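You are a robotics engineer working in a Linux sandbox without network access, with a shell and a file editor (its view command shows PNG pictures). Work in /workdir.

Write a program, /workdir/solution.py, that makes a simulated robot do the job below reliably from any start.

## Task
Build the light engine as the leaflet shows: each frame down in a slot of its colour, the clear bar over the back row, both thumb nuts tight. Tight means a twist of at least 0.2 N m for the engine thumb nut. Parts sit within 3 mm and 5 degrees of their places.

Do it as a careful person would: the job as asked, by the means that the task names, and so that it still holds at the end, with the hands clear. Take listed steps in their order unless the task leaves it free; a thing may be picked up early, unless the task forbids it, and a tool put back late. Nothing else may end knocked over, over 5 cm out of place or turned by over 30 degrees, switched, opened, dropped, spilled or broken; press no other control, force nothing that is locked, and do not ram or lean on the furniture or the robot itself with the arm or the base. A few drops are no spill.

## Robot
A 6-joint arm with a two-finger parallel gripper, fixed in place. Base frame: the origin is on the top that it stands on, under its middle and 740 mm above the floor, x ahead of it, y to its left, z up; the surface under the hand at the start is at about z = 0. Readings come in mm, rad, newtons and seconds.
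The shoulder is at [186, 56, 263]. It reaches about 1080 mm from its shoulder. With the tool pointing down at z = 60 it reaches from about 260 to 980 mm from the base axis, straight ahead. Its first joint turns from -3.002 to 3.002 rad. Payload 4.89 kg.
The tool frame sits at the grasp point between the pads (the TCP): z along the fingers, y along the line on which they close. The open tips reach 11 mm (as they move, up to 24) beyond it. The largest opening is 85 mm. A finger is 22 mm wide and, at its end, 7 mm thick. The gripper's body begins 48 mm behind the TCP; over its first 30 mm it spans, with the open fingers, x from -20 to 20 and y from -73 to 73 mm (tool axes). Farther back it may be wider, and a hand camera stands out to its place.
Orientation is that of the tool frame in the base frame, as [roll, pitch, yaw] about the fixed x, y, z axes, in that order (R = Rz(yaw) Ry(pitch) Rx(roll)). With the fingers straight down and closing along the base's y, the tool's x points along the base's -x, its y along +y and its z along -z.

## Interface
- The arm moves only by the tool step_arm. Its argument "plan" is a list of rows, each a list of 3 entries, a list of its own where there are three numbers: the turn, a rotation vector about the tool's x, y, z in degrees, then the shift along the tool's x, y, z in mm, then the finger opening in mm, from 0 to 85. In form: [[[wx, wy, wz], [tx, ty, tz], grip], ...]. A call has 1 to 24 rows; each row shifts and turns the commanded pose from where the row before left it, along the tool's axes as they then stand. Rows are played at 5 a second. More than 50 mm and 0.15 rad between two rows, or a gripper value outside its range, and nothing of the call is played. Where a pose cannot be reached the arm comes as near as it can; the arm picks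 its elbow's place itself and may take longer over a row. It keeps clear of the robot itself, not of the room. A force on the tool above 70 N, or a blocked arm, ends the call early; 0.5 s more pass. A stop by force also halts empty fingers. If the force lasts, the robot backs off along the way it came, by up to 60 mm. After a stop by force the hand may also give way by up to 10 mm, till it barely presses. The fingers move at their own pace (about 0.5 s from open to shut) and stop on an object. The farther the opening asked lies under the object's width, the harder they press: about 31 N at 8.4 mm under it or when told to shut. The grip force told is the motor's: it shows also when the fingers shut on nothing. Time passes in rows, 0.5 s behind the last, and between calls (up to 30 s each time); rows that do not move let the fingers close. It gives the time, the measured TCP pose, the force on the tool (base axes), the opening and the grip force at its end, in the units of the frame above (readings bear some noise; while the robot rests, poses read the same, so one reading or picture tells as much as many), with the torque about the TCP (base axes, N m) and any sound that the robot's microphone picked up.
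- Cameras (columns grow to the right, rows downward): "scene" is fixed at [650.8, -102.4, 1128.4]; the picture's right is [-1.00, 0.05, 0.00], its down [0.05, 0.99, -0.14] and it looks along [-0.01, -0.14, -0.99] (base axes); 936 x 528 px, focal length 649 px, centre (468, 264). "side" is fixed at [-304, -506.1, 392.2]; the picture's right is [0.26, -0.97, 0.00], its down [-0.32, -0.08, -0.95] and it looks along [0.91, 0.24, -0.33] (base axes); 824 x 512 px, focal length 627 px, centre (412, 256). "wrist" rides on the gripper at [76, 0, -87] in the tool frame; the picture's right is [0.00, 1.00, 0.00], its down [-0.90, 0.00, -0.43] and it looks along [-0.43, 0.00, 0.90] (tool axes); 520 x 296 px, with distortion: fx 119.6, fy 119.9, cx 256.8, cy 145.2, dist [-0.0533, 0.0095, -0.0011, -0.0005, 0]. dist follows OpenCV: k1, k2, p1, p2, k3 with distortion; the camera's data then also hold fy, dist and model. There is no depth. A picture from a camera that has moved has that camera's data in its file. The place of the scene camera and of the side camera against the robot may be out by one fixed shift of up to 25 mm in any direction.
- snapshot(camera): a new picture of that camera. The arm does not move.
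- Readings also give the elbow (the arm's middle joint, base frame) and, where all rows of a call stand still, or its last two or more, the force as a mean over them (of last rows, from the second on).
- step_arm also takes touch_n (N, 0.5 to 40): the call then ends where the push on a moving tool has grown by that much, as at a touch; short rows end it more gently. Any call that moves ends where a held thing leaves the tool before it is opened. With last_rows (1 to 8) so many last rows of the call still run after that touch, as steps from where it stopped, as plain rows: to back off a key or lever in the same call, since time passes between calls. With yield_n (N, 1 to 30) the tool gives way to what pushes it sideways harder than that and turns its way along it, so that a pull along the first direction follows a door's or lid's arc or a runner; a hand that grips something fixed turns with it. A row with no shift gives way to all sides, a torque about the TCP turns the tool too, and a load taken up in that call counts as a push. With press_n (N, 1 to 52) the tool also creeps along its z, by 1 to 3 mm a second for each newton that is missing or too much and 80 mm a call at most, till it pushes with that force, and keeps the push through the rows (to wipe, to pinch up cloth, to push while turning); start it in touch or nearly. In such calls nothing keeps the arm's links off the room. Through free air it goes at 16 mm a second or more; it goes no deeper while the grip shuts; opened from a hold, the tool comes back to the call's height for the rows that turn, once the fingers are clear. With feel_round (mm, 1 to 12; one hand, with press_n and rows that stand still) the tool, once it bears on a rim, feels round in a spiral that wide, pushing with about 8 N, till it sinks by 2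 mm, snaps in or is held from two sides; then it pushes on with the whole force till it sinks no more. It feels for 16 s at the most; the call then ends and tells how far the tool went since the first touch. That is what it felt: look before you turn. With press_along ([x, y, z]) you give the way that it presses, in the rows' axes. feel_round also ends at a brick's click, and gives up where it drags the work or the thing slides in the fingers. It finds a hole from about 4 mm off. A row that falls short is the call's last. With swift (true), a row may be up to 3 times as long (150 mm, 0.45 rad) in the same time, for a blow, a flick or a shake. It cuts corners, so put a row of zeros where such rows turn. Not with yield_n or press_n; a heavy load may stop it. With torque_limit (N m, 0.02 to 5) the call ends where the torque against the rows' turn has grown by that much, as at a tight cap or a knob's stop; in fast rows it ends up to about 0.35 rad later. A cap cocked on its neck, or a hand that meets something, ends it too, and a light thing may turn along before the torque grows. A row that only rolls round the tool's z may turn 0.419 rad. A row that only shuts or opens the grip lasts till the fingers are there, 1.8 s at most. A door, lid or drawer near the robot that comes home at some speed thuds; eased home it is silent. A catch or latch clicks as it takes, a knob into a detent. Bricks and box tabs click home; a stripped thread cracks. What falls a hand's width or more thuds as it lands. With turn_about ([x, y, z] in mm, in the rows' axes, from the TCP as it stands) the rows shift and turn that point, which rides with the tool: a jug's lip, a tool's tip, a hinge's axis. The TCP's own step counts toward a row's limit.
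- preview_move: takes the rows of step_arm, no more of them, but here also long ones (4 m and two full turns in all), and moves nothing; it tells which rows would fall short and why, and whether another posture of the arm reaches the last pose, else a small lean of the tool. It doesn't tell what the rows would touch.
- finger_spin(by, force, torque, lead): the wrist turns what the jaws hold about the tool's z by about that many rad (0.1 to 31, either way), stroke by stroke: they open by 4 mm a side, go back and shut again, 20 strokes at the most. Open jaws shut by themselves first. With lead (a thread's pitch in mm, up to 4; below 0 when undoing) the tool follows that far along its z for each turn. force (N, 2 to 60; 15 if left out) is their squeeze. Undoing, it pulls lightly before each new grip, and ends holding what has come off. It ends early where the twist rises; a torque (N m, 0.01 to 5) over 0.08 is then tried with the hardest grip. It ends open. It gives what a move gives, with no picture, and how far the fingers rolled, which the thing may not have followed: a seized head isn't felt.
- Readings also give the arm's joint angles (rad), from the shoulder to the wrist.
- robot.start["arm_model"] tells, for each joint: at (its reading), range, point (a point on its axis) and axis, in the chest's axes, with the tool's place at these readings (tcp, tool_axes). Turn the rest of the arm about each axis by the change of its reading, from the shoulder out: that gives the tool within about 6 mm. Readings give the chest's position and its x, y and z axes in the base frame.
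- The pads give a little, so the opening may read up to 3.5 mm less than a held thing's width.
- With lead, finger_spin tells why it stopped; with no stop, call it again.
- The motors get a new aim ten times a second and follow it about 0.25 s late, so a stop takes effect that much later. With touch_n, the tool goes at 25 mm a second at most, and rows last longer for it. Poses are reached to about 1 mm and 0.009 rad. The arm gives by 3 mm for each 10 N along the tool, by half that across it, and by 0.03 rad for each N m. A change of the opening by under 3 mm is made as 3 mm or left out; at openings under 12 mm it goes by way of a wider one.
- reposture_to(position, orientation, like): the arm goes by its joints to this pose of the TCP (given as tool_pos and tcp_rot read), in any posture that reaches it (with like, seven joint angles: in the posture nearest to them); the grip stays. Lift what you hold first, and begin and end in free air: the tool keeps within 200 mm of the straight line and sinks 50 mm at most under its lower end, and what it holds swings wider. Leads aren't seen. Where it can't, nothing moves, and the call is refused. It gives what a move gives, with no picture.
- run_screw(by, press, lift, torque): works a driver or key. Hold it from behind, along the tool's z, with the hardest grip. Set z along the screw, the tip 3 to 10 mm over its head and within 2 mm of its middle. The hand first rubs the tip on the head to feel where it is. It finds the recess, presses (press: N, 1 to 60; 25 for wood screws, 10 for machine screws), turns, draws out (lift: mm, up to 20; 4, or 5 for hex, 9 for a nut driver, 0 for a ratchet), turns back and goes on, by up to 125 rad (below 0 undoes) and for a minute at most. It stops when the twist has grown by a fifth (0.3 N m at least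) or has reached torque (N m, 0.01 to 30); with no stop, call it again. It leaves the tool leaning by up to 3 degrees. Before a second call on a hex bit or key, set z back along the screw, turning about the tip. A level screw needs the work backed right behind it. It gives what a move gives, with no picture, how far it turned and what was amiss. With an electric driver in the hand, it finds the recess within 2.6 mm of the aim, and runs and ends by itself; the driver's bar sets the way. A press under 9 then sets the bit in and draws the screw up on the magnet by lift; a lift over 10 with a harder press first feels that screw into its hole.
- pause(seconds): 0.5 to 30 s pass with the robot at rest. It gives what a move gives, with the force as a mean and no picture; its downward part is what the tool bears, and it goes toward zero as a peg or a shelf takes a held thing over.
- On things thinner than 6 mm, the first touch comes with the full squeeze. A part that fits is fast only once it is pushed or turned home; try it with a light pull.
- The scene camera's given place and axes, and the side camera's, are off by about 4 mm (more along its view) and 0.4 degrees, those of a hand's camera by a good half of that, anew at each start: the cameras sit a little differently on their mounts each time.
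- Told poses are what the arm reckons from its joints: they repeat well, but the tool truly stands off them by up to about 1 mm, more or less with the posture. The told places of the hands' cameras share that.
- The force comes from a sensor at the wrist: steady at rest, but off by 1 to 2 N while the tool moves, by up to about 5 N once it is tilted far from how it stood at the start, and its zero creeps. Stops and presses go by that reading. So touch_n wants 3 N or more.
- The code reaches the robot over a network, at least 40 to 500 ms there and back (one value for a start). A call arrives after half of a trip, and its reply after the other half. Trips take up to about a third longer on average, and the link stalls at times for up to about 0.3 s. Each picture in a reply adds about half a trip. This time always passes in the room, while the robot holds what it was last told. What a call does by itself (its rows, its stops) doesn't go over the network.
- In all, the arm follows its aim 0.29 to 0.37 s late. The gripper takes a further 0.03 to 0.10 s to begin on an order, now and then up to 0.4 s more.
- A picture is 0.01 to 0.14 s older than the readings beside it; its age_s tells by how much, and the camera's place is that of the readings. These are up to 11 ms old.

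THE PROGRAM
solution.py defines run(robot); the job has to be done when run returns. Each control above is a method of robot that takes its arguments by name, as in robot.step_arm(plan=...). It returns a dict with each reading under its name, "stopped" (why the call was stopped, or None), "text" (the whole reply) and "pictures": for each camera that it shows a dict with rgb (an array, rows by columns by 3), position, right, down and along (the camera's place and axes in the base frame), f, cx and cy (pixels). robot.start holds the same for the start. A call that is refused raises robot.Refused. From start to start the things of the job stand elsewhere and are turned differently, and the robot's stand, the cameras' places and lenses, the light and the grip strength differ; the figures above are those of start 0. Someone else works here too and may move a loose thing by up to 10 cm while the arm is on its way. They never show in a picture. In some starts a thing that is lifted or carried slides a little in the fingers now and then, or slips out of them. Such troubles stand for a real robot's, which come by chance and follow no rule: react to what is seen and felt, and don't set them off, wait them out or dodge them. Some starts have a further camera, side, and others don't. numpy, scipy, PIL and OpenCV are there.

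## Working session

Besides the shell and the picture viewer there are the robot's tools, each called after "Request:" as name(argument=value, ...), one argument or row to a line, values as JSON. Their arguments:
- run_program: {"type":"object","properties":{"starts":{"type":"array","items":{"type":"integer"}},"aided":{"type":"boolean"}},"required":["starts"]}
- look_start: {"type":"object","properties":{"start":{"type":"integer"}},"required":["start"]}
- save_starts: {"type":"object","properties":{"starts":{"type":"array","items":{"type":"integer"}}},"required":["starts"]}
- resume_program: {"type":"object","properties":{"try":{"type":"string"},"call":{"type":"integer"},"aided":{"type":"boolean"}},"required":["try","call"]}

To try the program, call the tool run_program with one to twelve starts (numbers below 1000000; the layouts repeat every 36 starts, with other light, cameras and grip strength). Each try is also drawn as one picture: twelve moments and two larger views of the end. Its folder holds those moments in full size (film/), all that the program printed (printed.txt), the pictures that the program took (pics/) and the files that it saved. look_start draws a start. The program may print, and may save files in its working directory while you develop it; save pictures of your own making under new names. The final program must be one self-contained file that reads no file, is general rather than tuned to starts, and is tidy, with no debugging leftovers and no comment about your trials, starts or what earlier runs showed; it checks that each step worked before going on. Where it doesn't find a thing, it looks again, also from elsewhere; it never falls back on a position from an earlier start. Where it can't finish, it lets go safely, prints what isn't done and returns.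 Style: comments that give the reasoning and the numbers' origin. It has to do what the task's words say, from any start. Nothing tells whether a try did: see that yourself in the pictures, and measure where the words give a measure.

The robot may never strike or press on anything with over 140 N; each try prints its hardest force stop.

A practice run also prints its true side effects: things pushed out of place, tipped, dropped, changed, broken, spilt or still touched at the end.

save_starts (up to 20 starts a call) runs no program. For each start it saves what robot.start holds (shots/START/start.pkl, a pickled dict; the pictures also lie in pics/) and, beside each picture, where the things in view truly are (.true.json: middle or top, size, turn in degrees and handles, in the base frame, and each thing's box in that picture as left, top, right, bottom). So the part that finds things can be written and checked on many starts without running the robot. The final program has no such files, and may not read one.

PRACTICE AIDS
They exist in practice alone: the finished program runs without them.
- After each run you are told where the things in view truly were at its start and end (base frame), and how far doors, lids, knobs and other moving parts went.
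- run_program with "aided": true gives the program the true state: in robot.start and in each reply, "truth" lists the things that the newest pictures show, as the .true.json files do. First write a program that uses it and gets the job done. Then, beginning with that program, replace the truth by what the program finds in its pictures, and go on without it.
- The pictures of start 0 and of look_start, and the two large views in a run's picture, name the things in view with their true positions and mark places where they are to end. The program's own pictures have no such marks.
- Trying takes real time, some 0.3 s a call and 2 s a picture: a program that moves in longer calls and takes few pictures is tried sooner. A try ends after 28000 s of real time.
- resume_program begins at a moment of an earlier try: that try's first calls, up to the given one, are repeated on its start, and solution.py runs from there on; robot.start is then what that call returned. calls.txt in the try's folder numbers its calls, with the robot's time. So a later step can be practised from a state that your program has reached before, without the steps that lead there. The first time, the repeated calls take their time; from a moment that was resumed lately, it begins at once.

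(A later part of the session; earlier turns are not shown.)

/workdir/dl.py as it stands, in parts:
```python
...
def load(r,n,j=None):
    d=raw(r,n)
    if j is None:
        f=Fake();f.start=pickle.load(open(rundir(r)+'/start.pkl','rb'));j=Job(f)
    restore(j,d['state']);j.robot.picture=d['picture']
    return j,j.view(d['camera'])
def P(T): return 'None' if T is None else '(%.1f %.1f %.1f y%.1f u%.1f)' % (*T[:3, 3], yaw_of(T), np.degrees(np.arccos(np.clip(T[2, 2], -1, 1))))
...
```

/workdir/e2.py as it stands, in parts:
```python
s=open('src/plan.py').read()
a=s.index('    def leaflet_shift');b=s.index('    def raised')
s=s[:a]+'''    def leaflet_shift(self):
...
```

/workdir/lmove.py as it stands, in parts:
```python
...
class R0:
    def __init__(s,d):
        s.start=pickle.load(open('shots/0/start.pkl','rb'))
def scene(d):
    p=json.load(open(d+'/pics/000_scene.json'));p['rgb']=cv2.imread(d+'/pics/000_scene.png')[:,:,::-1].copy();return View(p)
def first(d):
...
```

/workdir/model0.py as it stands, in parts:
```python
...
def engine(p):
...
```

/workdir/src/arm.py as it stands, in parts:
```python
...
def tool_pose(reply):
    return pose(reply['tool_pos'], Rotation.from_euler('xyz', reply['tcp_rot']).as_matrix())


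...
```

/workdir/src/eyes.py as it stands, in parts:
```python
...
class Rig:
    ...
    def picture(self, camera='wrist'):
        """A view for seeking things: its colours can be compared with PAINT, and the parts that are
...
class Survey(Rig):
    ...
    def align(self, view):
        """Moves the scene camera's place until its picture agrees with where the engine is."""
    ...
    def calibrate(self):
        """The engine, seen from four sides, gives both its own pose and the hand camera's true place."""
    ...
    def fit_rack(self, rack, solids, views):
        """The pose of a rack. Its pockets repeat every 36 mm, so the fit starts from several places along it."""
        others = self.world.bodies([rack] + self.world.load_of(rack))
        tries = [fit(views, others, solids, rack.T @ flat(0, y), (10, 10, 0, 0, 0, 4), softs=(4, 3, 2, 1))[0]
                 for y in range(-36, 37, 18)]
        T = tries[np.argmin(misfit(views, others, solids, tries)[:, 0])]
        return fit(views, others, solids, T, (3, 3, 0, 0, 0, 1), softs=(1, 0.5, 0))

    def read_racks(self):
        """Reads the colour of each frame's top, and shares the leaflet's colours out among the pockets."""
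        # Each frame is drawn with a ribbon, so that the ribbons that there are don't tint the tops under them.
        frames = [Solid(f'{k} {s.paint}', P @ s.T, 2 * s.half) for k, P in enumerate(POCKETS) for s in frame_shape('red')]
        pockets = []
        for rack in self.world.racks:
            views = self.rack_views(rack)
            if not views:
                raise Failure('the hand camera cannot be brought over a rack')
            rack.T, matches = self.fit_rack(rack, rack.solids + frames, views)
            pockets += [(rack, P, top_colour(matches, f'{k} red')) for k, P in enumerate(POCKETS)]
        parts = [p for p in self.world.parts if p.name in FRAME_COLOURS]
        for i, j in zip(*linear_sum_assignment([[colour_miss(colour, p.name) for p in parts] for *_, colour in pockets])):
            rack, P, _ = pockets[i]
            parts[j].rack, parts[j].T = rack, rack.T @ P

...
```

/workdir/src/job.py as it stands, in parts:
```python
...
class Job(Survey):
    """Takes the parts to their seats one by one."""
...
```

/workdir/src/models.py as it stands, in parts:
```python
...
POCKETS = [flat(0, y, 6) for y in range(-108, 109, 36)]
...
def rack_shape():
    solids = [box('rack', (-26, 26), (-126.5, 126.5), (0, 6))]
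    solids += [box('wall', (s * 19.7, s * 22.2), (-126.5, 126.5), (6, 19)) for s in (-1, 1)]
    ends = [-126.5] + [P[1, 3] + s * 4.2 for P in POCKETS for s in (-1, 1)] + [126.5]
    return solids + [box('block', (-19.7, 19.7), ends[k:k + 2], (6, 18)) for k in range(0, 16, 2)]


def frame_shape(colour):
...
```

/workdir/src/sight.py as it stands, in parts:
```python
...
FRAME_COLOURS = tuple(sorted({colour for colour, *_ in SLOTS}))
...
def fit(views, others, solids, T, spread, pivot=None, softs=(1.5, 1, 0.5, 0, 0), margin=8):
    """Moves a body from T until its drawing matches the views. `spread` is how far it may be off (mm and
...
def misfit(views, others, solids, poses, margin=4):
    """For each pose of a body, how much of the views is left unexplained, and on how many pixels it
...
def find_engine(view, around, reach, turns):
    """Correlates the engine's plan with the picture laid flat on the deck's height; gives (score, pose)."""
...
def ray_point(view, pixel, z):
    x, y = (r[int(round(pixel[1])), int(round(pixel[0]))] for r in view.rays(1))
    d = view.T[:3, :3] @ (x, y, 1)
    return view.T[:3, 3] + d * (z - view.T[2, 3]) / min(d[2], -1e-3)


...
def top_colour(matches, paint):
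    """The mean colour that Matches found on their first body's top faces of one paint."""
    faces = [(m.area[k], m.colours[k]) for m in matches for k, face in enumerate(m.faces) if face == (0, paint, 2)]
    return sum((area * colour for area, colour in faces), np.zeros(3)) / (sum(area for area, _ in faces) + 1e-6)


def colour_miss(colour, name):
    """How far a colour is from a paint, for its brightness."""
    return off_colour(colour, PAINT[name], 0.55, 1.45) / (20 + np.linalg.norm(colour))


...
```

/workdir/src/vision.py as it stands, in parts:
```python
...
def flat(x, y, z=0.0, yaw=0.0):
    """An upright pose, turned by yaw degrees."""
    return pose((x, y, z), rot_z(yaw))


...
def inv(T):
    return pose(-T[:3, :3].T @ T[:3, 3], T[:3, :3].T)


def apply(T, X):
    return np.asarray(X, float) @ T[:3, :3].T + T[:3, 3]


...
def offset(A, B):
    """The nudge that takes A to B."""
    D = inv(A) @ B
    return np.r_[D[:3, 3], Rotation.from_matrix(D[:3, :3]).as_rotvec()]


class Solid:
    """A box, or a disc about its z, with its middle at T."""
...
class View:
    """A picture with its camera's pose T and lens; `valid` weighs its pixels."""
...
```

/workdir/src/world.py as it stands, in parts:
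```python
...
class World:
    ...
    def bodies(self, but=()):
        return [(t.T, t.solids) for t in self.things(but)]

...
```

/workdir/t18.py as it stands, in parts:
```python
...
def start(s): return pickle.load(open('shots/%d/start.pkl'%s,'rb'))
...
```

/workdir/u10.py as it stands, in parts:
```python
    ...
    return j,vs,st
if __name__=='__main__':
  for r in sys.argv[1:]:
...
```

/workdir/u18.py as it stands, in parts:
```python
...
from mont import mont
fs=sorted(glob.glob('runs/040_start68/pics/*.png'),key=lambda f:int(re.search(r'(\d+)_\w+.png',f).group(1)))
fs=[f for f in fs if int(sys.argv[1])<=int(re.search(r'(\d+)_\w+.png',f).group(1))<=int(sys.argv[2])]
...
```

View /workdir/v/a.png

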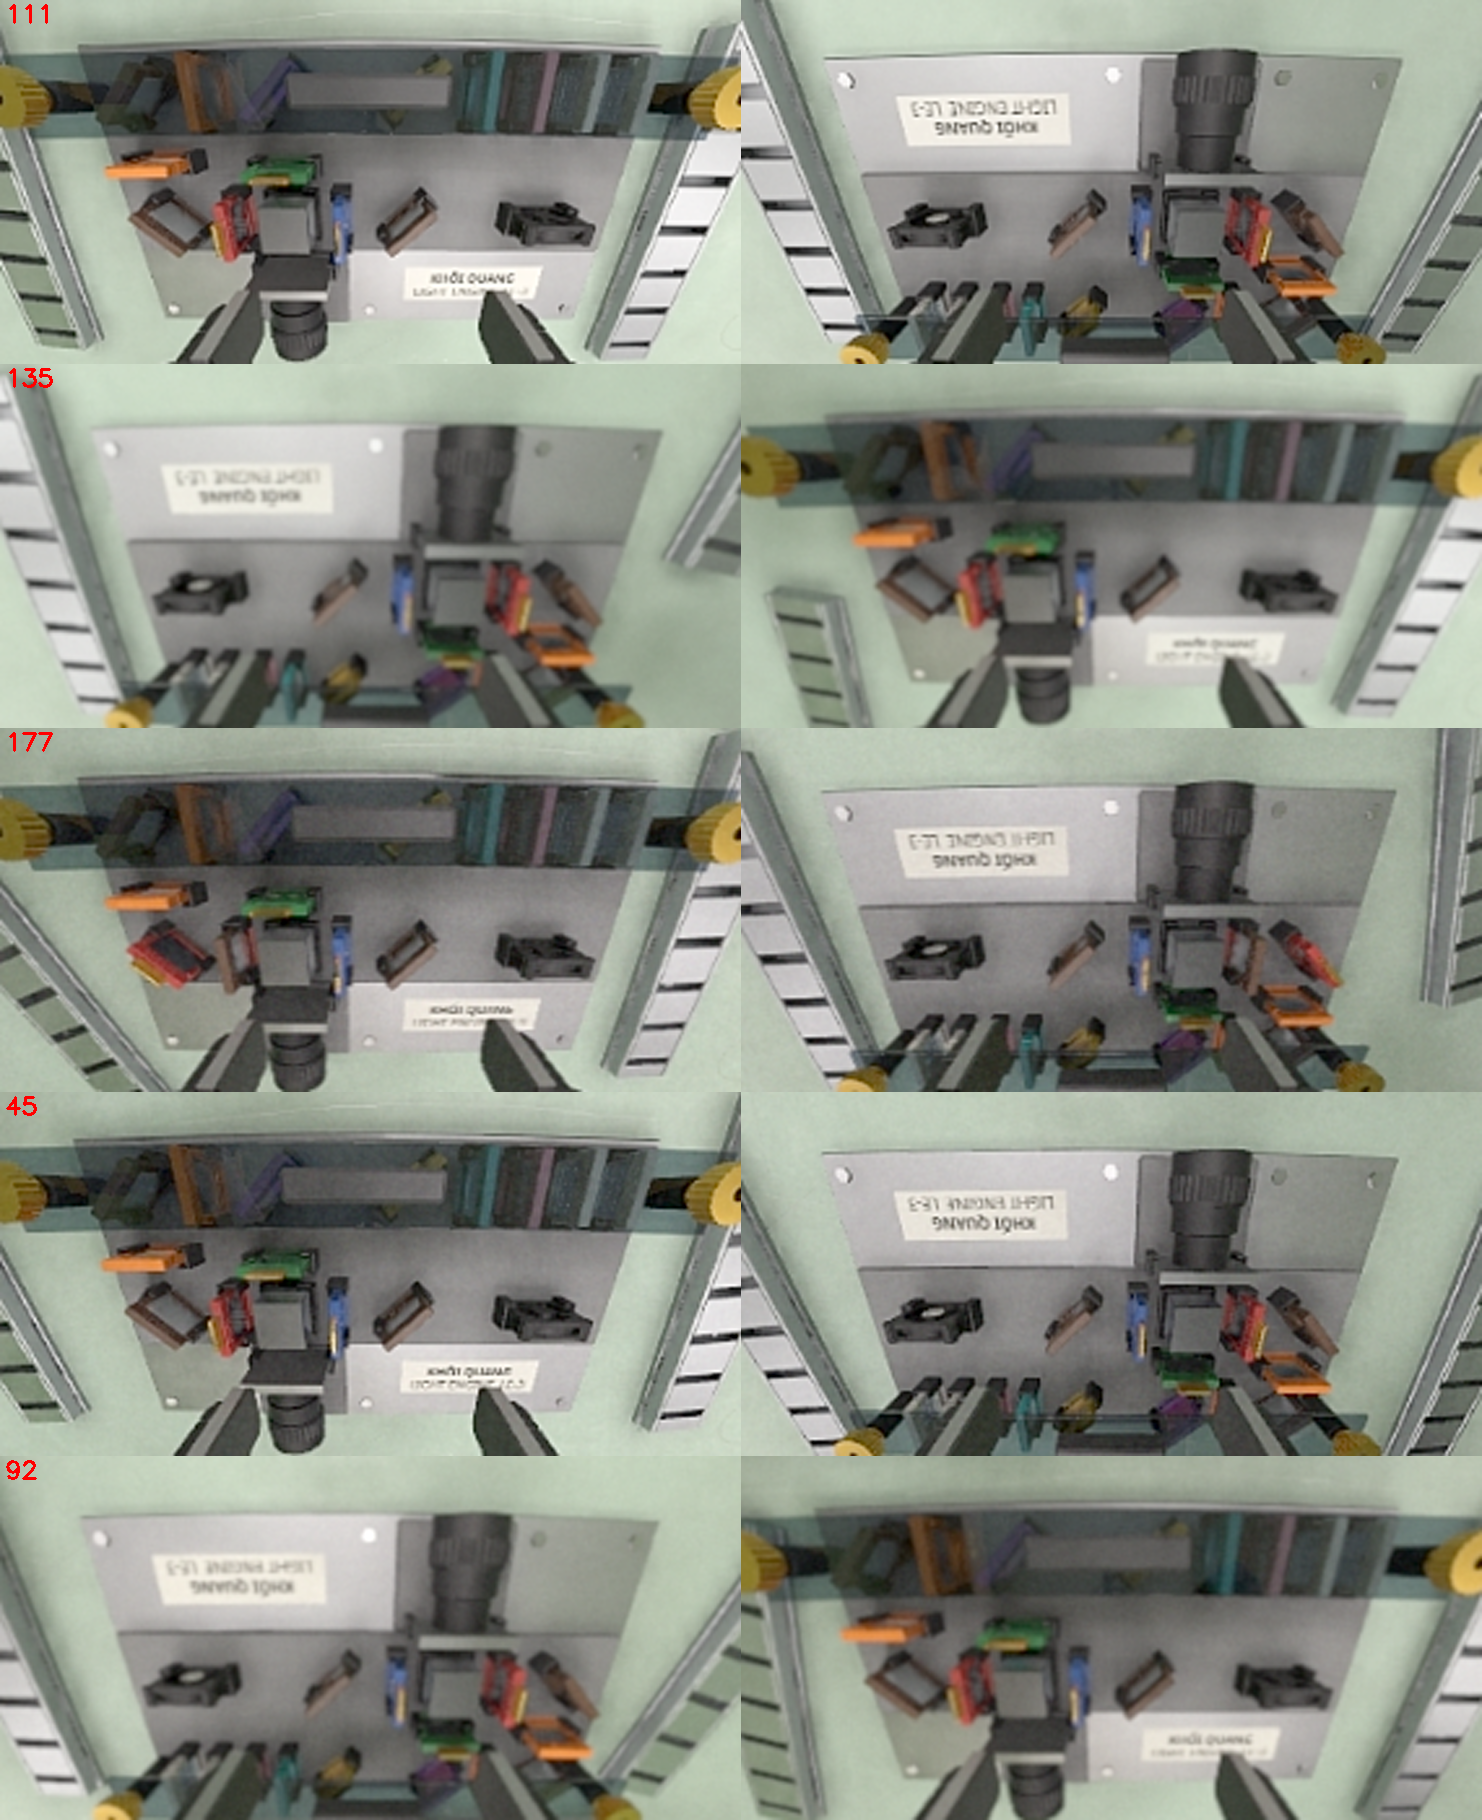

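```bash
cd /workdir && export OMP_NUM_THREADS=1 OPENBLAS_NUM_THREADS=1; cat runs/044_start177/pics/038_wrist.json | head -50 | tr -d ' \n'; echo; sed -n '/^class View/,/^def cast/p' src/vision.py | head -70; python3 - <<'E'
import cv2,numpy as np
ims=[]
for n in ('038','041','045','049','056','069'):
    im=cv2.imread('runs/044_start177/pics/%s_wrist.png'%n)[20:220,110:410]
    im=cv2.resize(im,None,fx=2.5,fy=2.5,interpolation=cv2.INTER_CUBIC);cv2.putText(im,n,(5,22),0,.8,(0,0,255),2);ims.append(im)
cv2.imwrite('v/a.png',np.vstack([np.hstack(ims[k:k+2]) for k in (0,2,4)]))
E
```

```text
{"position":[753.3,-197.6,186.9],"right":[-0.0582,0.9983,0.002],"down":[0.9021,0.0517,0.4284],"along":[0.4276,0.0267,-0.9036],"f":119.6,"cx":256.8,"cy":145.2,"fy":119.9,"dist":[-0.0533,0.0095,-0.0011,-0.0005,0],"model":"radial","age_s":0.025}
class View:
    """A picture with its camera's pose T and lens; `valid` weighs its pixels."""
    _rays = {}

    def __init__(self, picture):
        self.rgb = picture['rgb'].astype(np.float32)
        self.h, self.w = self.rgb.shape[:2]
        axes = np.array([picture[k] for k in ('right', 'down', 'along')], float).T
        self.T = pose(picture['position'], Rotation.from_matrix(axes).as_matrix())
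        self.f = np.array([picture['f'], picture.get('fy', picture['f'])], float)
        self.c = np.array([picture['cx'], picture['cy']], float)
        self.dist = np.array(picture.get('dist', np.zeros(5)), float)
        self.valid = np.ones((self.h, self.w), np.float32)

    def pixels(self, C):
        """Where points in the camera's frame show. The lens formula is cut off well outside the picture."""
        z = np.maximum(C[..., 2], 1.0)
        x, y = C[..., 0] / z, C[..., 1] / z
        k1, k2, p1, p2, k3 = self.dist
        r2 = np.minimum(x * x + y * y, 9.0)
        k = 1 + r2 * (k1 + r2 * (k2 + r2 * k3))
        return np.stack([x * k + 2 * p1 * x * y + p2 * (r2 + 2 * x * x),
                         y * k + 2 * p2 * x * y + p1 * (r2 + 2 * y * y)], -1) * self.f + self.c

    def project(self, X):
        return self.pixels(apply(inv(self.T), X))

    def rays(self, fine):
        """The slopes (x / z, y / z) of fine x fine rays through each pixel, found by inverting the lens step by step."""
        key = (self.w, self.h, fine, *self.f, *self.c, *self.dist)
        if key not in View._rays:
            u, v = np.meshgrid((np.arange(self.w * fine) + 0.5) / fine - 0.5,
                               (np.arange(self.h * fine) + 0.5) / fine - 0.5)
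            x, y = (u - self.c[0]) / self.f[0], (v - self.c[1]) / self.f[1]
            if self.dist.any():
                for _ in range(25):
                    miss = (np.dstack([u, v]) - self.pixels(np.dstack([x, y, np.ones_like(x)]))) / self.f
                    x, y = x + 0.8 * miss[..., 0], y + 0.8 * miss[..., 1]
            View._rays[key] = (x.astype(np.float32), y.astype(np.float32))
        return View._rays[key]

    def window(self, T, solids, margin):
        """The pixels (left, top, right, bottom) round a body."""
        X = np.concatenate([apply(T @ s.T, HULL * s.half) for s in solids])
        uv = self.project(X)
        lo = np.clip(np.floor(uv.min(0) - margin), 0, [self.w, self.h]).astype(int)
        hi = np.clip(np.ceil(uv.max(0) + margin + 1), 0, [self.w, self.h]).astype(int)
        return lo[0], lo[1], hi[0], hi[1]


def cast(solid, origin, d):
```

View /workdir/v/a.png

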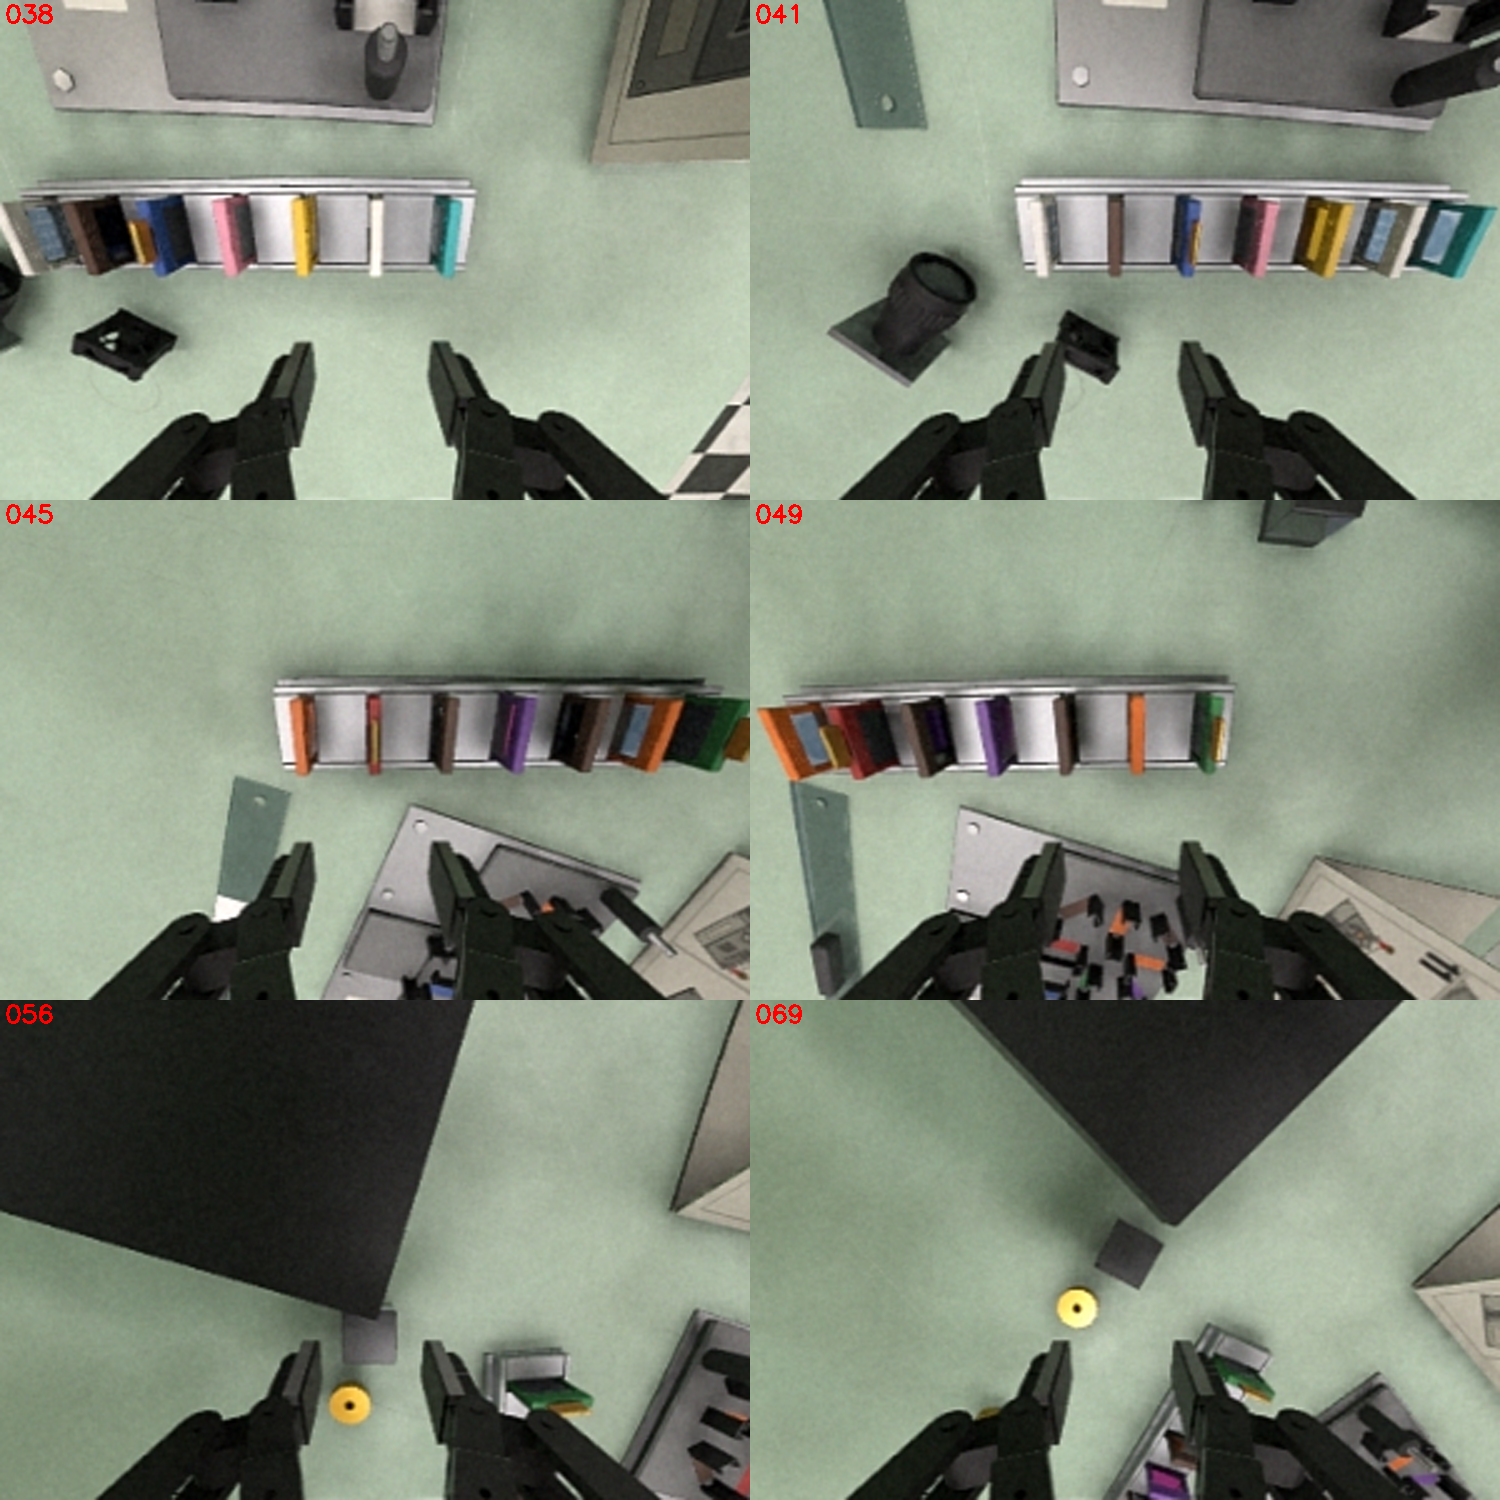

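```bash
cd /workdir && cat > u23.py <<'E'
# replay of calibration and rack views from a run's saved pictures; caches views and rack poses
from dl import *
import json,os
MOUNT=np.array([76.,0,-87])
def pic(f):
    p=json.load(open(f[:-4]+'.json'));p['rgb']=cv2.imread(f)[:,:,::-1].copy();return p
class Replay:
    def __init__(s,d):
        s.start=pickle.load(open('shots/0/start.pkl','rb'));s.picture=None
    def snapshot(s,camera): return {'pictures':{camera:s.picture}}
def setup(d):
    fs=sorted(glob.glob(d+'/pics/*.png'),key=lambda f:int(os.path.basename(f).split('_')[0]))
    w0=View(pic(d+'/pics/000_wrist.png')).T
    S=pickle.load(open('shots/0/start.pkl','rb'));C=inv(tool_pose(S))@View(S['pictures']['wrist']).T
    wr=[f for f in fs if 'wrist' in f][1:]
    r=Replay(d);j=Job(r);w=j.world;j.arm.T=w0@inv(C)
    r.picture=pic(d+'/pics/000_scene.png');v=View(r.picture)
    sc,T=find_engine(v,flat(*ray_point(v,v.c,0)[:2]),400,range(0,360,4))
    w.engine.T=fit([v],[],w.engine.solids,T,(20,20,0,0,0,5),softs=(3,3,2,1))[0]
    it=iter(wr)
    def nxt(f):
        r.picture=pic(f);j.arm.T=View(r.picture).T@inv(C);return True
    j.go_over=lambda *a:nxt(next(it))
    j.align(v);j.calibrate();j.align(v)
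    rest=[f for f in list(it)[:24] if abs(pic(f)['position'][2]-187)<4 and abs(pic(f)['along'][2]+0.904)<0.02][:4]
    views=[]
    for f in rest: nxt(f);views.append(j.picture())
    frames=[Solid(f'{k} {s.paint}',Q@s.T,2*s.half) for k,Q in enumerate(POCKETS) for s in frame_shape('red')]
    out=[]
    for rack,vs in zip(w.racks,(views[:2],views[2:])):
        # the camera stands 31 mm beside the point looked at
        pts=[apply(x.T@inv(C),(45,0,100)) for x in vs];dd=pts[1]-pts[0]
        rack.T=flat(*((pts[0]+pts[1])/2)[:2],0,np.degrees(np.arctan2(dd[1],dd[0]))-90)
        rack.T,m=j.fit_rack(rack,rack.solids+frames,vs)
        out.append(dict(T=rack.T,views=vs,others=w.bodies([rack]),files=rest))
    return out
if __name__=='__main__':
    os.makedirs('rk',exist_ok=True)
    for d in sys.argv[1:]:
        name=os.path.basename(d)
        try: o=setup(d);pickle.dump(o,open('rk/%s.pkl'%name,'wb'));print(name,[P(x['T']) for x in o],flush=True)
        except Exception as e: print(name,'ERR',repr(e)[:100],flush=True)
E
cat > u24.py <<'E'
from dl import *
frames=[Solid(f'{k} {s.paint}',Q@s.T,2*s.half) for k,Q in enumerate(POCKETS) for s in frame_shape('red')]
for o in pickle.load(open('rk/%s.pkl'%sys.argv[1],'rb')):
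    T,ms=fit(o['views'],o['others'],rack_shape()+frames,o['T'],(3,3,0,0,0,1),softs=(0,))
    for k in range(7):
        c=top_colour(ms,f'{k} red');best=sorted((colour_miss(c,n),n) for n in FRAME_COLOURS)[:3]
        print(k,c.round(),' '.join('%s %.2f'%(n,m) for m,n in best))
        for m in ms: print('     ',[(f[1][2:],f[2],int(m.area[i]),m.colours[i].round().astype(int).tolist()) for i,f in enumerate(m.faces) if f[0]==0 and f[1] in (f'{k} red',f'{k} ribbon') and m.area[i]>3])
E
export OMP_NUM_THREADS=1 OPENBLAS_NUM_THREADS=1; python3 u23.py runs/044_start177 && python3 u24.py 044_start177; (ls -d runs/04[034]_* runs/03[0-3]_* runs/02[4-9]_* | grep -v start177 | xargs -n 4 -P 2 python3 u23.py > rk.log 2>&1 &); sed -n '/^def render/,/^def /p' src/vision.py
```

```text
044_start177 ['(786.8 -264.3 0.0 y-177.2 u0.0)', '(305.4 -348.4 -0.0 y20.8 u0.0)']
0 [ 78. 168. 166.] teal 0.01 blue 0.24 green 0.26
      [('red', 0, 14, [38, 37, 32]), ('red', 1, 85, [18, 77, 73]), ('red', 2, 116, [90, 182, 178]), ('ribbon', 1, 42, [66, 170, 166]), ('ribbon', 2, 30, [183, 218, 217])]
      [('red', 0, 11, [-57, -47, -61]), ('red', 1, 300, [22, 68, 63]), ('red', 2, 82, [60, 150, 148]), ('ribbon', 1, 154, [134, 173, 155]), ('ribbon', 2, 25, [183, 200, 169])]
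1 [212. 222. 205.] white 0.01 pink 0.16 purple 0.27
      [('red', 0, 10, [32, 35, 21]), ('red', 1, 4, [50, 49, 34]), ('red', 2, 122, [216, 227, 212]), ('ribbon', 1, 3, [258, 271, 252]), ('ribbon', 2, 31, [235, 249, 235])]
      [('red', 0, 14, [-13, -26, -45]), ('red', 1, 263, [84, 91, 77]), ('red', 2, 84, [206, 213, 195]), ('ribbon', 1, 127, [91, 101, 95]), ('ribbon', 2, 26, [35, 63, 72])]
2 [213. 189.  80.] yellow 0.01 orange 0.18 pink 0.28
      [('red', 0, 14, [46, 50, 63]), ('red', 1, 66, [121, 100, 25]), ('red', 2, 124, [221, 196, 83]), ('ribbon', 1, 32, [229, 202, 71]), ('ribbon', 2, 31, [237, 216, 124])]
      [('red', 0, 15, [-11, -3, 11]), ('red', 1, 207, [95, 77, 12]), ('red', 2, 90, [203, 178, 76]), ('ribbon', 1, 100, [176, 166, 113]), ('ribbon', 2, 27, [103, 118, 145])]
3 [225. 161. 173.] pink 0.01 white 0.14 purple 0.24
      [('red', 0, 15, [72, 78, 72]), ('red', 1, 140, [115, 76, 81]), ('red', 2, 100, [231, 165, 178]), ('ribbon', 1, 68, [222, 168, 179]), ('ribbon', 2, 29, [181, 201, 199])]
      [('red', 0, 16, [51, 35, 32]), ('red', 1, 144, [74, 49, 53]), ('red', 2, 95, [218, 156, 167]), ('ribbon', 1, 70, [205, 158, 167]), ('ribbon', 2, 29, [85, 106, 100])]
4 [ 68.  91. 143.] blue 0.04 purple 0.19 teal 0.20
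      [('red', 0, 14, [58, 60, 40]), ('red', 1, 207, [24, 40, 69]), ('red', 2, 92, [62, 86, 141]), ('ribbon', 1, 100, [86, 54, 20]), ('ribbon', 2, 28, [242, 215, 110])]
      [('red', 0, 16, [13, 29, 42]), ('red', 1, 72, [26, 38, 59]), ('red', 2, 120, [73, 95, 144]), ('ribbon', 1, 35, [67, 46, 29]), ('ribbon', 2, 30, [189, 170, 102])]
5 [90. 73. 61.] brown 0.02 pink 0.14 orange 0.23
      [('red', 0, 12, [21, 37, 28]), ('red', 1, 267, [32, 25, 19]), ('red', 2, 88, [93, 74, 62]), ('ribbon', 1, 129, [71, 68, 62]), ('ribbon', 2, 27, [35, 52, 57])]
      [('red', 0, 13, [22, 23, 12]), ('red', 2, 120, [87, 72, 61]), ('ribbon', 2, 34, [113, 94, 83])]
6 [231. 238. 226.] white 0.00 pink 0.16 purple 0.30
      [('red', 0, 10, [37, 56, 27]), ('red', 1, 310, [98, 103, 92]), ('red', 2, 86, [227, 232, 219]), ('ribbon', 1, 159, [137, 154, 136]), ('ribbon', 2, 27, [55, 71, 57])]
      [('red', 0, 17, [93, 105, 86]), ('red', 1, 78, [124, 129, 119]), ('red', 2, 118, [234, 243, 230]), ('ribbon', 1, 38, [237, 246, 233]), ('ribbon', 2, 30, [245, 255, 247])]
0 [198. 181. 155.] white 0.08 pink 0.12 yellow 0.24
      [('red', 0, 15, [178, 196, 196]), ('red', 1, 76, [194, 99, 50]), ('red', 2, 117, [201, 180, 161]), ('ribbon', 1, 37, [237, 236, 233]), ('ribbon', 2, 30, [254, 277, 273])]
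      [('red', 0, 8, [72, 198, 228]), ('red', 1, 296, [130, 61, 19]), ('red', 2, 82, [194, 183, 147]), ('ribbon', 1, 151, [155, 178, 154]), ('ribbon', 2, 25, [162, 189, 165])]
1 [125. 101.  87.] brown 0.01 pink 0.09 white 0.12
      [('red', 0, 9, [175, 174, 180]), ('red', 2, 121, [145, 127, 117]), ('ribbon', 2, 30, [119, 129, 132])]
      [('red', 0, 11, [-10, 48, 61]), ('red', 1, 257, [85, 31, 25]), ('red', 2, 86, [95, 65, 44]), ('ribbon', 1, 124, [98, 82, 44]), ('ribbon', 2, 26, [70, 120, 169])]
2 [73. 70. 64.] brown 0.07 green 0.22 pink 0.23
      [('red', 0, 14, [113, 113, 115]), ('red', 1, 71, [24, 27, 28]), ('red', 2, 120, [44, 39, 32]), ('ribbon', 1, 34, [16, 15, 13]), ('ribbon', 2, 31, [81, 57, 41])]
      [('red', 0, 12, [73, 111, 103]), ('red', 1, 201, [64, 55, 45]), ('red', 2, 90, [111, 111, 107]), ('ribbon', 1, 97, [86, 89, 88]), ('ribbon', 2, 28, [-51, -53, -50])]
3 [129. 116. 145.] white 0.10 purple 0.13 pink 0.16
      [('red', 0, 14, [36, 64, 62]), ('red', 1, 143, [58, 42, 55]), ('red', 2, 95, [58, 32, 73]), ('ribbon', 1, 69, [78, 55, 101]), ('ribbon', 2, 29, [127, 87, 179])]
      [('red', 0, 12, [74, 105, 58]), ('red', 1, 137, [107, 80, 139]), ('red', 2, 99, [197, 198, 215]), ('ribbon', 1, 66, [217, 228, 229]), ('ribbon', 2, 29, [170, 182, 183])]
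4 [112. 110. 104.] white 0.02 brown 0.09 pink 0.13
      [('red', 0, 12, [82, 91, 90]), ('red', 1, 207, [16, 14, 12]), ('red', 2, 90, [34, 23, 14]), ('ribbon', 1, 100, [65, 54, 45]), ('ribbon', 2, 27, [132, 131, 125])]
      [('red', 0, 13, [178, 187, 184]), ('red', 1, 65, [54, 39, 31]), ('red', 2, 122, [169, 174, 170]), ('ribbon', 1, 31, [243, 254, 253]), ('ribbon', 2, 31, [278, 296, 297])]
5 [147.  98.  64.] orange 0.09 yellow 0.13 brown 0.17
      [('red', 0, 12, [-40, -67, -105]), ('red', 1, 262, [84, 71, 63]), ('red', 2, 85, [105, 40, -3]), ('ribbon', 1, 127, [159, 87, 43]), ('ribbon', 2, 26, [-57, -35, -23])]
      [('red', 0, 9, [80, 83, 83]), ('red', 1, 4, [335, 426, 476]), ('red', 2, 125, [176, 137, 110]), ('ribbon', 1, 4, [131, 264, 338]), ('ribbon', 2, 30, [109, 43, 6])]
6 [28. 68. 37.] green 0.09 brown 0.34 blue 0.41
      [('red', 0, 9, [56, 77, 63]), ('red', 1, 301, [23, 42, 25]), ('red', 2, 83, [11, 64, 25]), ('ribbon', 1, 154, [58, 58, 24]), ('ribbon', 2, 25, [78, -1, -57])]
      [('red', 0, 13, [94, 113, 97]), ('red', 1, 85, [31, 30, 31]), ('red', 2, 116, [40, 71, 45]), ('ribbon', 1, 42, [39, 63, 49]), ('ribbon', 2, 31, [33, 40, -13])]
def render(view, bodies, window, fine):
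    """Draws bodies, each (pose, solids), with fine x fine rays for each pixel of a window. Gives for each
    ray the number of the face that it meets and its depth, the faces as (body, paint, side), and the rays.
    Where a face is seen through something clear, it counts as a face of that."""
    x0, y0, x1, y1 = window
    rx, ry = (r[y0 * fine:y1 * fine, x0 * fine:x1 * fine] for r in view.rays(fine))
    depth, label = np.full(rx.shape, 1e5, np.float32), np.zeros(rx.shape, np.int32)
    faces, shown, to_camera = {(-1, 'table', 2): 0}, [], inv(view.T)
    for number, (T, solids) in enumerate(bodies):
        if solids:
            poses = to_camera @ T @ np.array([s.T for s in solids])
            hulls = (HULL * np.array([s.half for s in solids])[:, None]) @ poses[:, :3, :3].transpose(0, 2, 1) + poses[:, None, :3, 3]
            uv = (view.pixels(hulls) + 0.5 - [x0, y0]) * fine
            lo, hi = (np.clip(edge, 0, rx.shape[::-1]).astype(int) for edge in (uv.min(1) - fine, uv.max(1) + fine + 1))
            shown += [(number, solids[k], poses[k], np.s_[lo[k, 1]:hi[k, 1], lo[k, 0]:hi[k, 0]])
                      for k in np.flatnonzero(np.all(lo < hi, axis=1) & (hulls[..., 2].max(1) > 1))]
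    for number, s, M, part in sorted(shown, key=lambda item: item[1].paint == 'clear'):
        R = M[:3, :3].astype(np.float32)
        d = [R[0, k] * rx[part] + R[1, k] * ry[part] + R[2, k] for k in range(3)]
        near, hit, side = cast(s, (-M[:3, :3].T @ M[:3, 3]).astype(np.float32), d)
        hit &= near < depth[part]
        if hit.any():
            sides = (0, 0, 2) if s.paint.endswith('.') else (0, 1, 2)
            sides, side = np.unique(label[part][hit], return_inverse=True) if s.paint == 'clear' else (sides, side[hit])
            label[part][hit] = np.array([faces.setdefault((number, s.paint, k), len(faces)) for k in sides])[side]
            np.copyto(depth[part], near, where=hit)
    return label, depth, list(faces), (rx, ry)


def blur(image, sigma):
```

```bash
cd /workdir && cat > u25.py <<'E'
from dl import *
frames=[Solid(f'{k} {s.paint}',Q@s.T,2*s.half) for k,Q in enumerate(POCKETS) for s in frame_shape('red')]
S=rack_shape()+frames
for name in sys.argv[1:]:
  for o in pickle.load(open('rk/%s.pkl'%name,'rb')):
    vs,ot=o['views'],o['others'];t=time.time()
    tr=[fit(vs,ot,S,o['T']@flat(0,y),(3,3,0,0,0,1),softs=(1.5,1,0.5,0.5,0)) for y in (-8,-4,0,4,8)]
    L=misfit(vs,ot,S,[T for T,_ in tr])[:,0]
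    print(name,' | '.join('%+.1f,%+.1f L%.0f c%.2f'%(*offset(o['T'],T)[:2],l,max(min(colour_miss(top_colour(m,f'{k} red'),n) for n in FRAME_COLOURS) for k in range(7))) for (T,m),l in zip(tr,L)),'%.1fs'%(time.time()-t),flush=True)
E
export OMP_NUM_THREADS=1 OPENBLAS_NUM_THREADS=1; python3 u25.py 044_start177; sleep 100; cat rk.log
```

```text
044_start177 +0.2,-6.6 L31917 c0.10 | +0.1,-2.0 L26821 c0.09 | +0.2,-0.1 L23555 c0.04 | -0.0,+1.9 L27597 c0.11 | -0.0,+7.5 L32232 c0.11 4.7s
044_start177 -0.3,-7.7 L31708 c0.16 | -0.4,-3.2 L30489 c0.16 | -0.0,+1.0 L28076 c0.11 | +0.2,+4.5 L21293 c0.04 | +0.1,+6.1 L23947 c0.09 1.9s
024_start16 ERR IndexError('list index out of range')
024_start0 ['(373.7 -384.5 -0.0 y2.4 u0.0)', '(885.9 -319.5 0.0 y4.3 u0.0)']
024_start21 ['(861.4 -262.8 0.0 y2.4 u0.0)', '(342.6 -241.5 -0.0 y22.2 u0.0)']
024_start10 ['(827.4 -325.0 -0.0 y22.2 u0.0)', '(318.3 -344.1 0.0 y5.3 u0.0)']
024_start25 ['(332.6 -293.7 -0.0 y165.3 u0.0)', '(830.4 -356.4 -0.0 y100.8 u0.0)']
024_start12 ['(746.1 -294.5 0.0 y-178.0 u0.0)', '(310.8 -320.3 -0.0 y-55.9 u0.0)']
024_start9 ['(806.6 -256.4 0.0 y-174.4 u0.0)', '(262.0 -247.1 -0.0 y3.8 u0.0)']
024_start14 ['(762.5 -258.0 -0.0 y166.2 u0.0)', '(219.2 -266.7 -0.0 y169.2 u0.0)']
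025_start16 ERR StopIteration()
026_start17 ['(811.5 -320.6 0.0 y-3.0 u0.0)', '(308.6 -372.0 0.0 y8.1 u0.0)']
026_start1 ['(883.2 -217.2 -0.0 y162.9 u0.0)', '(334.0 -284.7 0.0 y177.8 u0.0)']
026_start19 ['(822.1 -338.9 -0.0 y-7.5 u0.0)', '(297.0 -301.6 0.0 y170.2 u0.0)']
026_start11 ['(363.1 -357.3 -0.0 y2.2 u0.0)', '(874.6 -340.3 -0.0 y171.3 u0.0)']
026_start2 ['(882.7 -342.1 0.0 y12.8 u0.0)', '(364.3 -357.8 -0.0 y-177.8 u0.0)']
026_start16 ['(735.4 -260.5 -0.0 y-4.8 u0.0)', '(262.5 -277.8 -0.0 y-1.4 u0.0)']
026_start20 ['(338.4 -364.7 -0.0 y-1.2 u0.0)', '(865.4 -362.2 -0.0 y163.4 u0.0)']
026_start5 ['(859.7 -145.2 -0.0 y-6.1 u0.0)', '(317.0 -164.0 0.0 y153.5 u0.0)']
027_start32 ['(717.1 -353.8 -0.0 y171.3 u0.0)', '(207.7 -277.6 -0.0 y-4.6 u0.0)']
026_start6 ['(828.6 -336.5 0.0 y168.9 u0.0)', '(292.0 -347.8 0.0 y-0.9 u0.0)']
027_start33 ['(787.3 -264.8 0.0 y-177.2 u0.0)', '(304.7 -344.3 -0.0 y20.4 u0.0)']
026_start9 ['(806.6 -256.0 0.0 y-174.4 u0.0)', '(262.1 -247.5 -0.0 y3.8 u0.0)']
027_start37 ['(883.6 -218.4 -0.0 y162.8 u0.0)', '(336.4 -284.9 -0.0 y177.7 u0.0)']
027_start18 ['(757.1 -269.6 0.0 y-1.8 u0.0)', '(256.8 -335.0 0.0 y-2.9 u0.0)']
028_start13 ['(363.9 -247.4 -0.0 y-6.3 u0.0)', '(872.4 -339.5 0.0 y6.0 u0.0)']
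028_start22 ['(881.6 -167.7 -0.0 y-4.5 u0.0)', '(365.6 -175.4 0.0 y4.7 u0.0)']
029_start24 ['(862.0 -48.8 -0.0 y-2.2 u0.0)', '(365.1 -177.0 -0.0 y1.7 u0.0)']
028_start54 ['(756.6 -269.5 0.0 y-1.9 u0.0)', '(259.6 -301.1 -0.0 y-2.7 u0.0)']
029_start26 ['(841.1 -199.7 -0.0 y-179.3 u0.0)', '(310.3 -267.6 -0.0 y-3.2 u0.0)']
```

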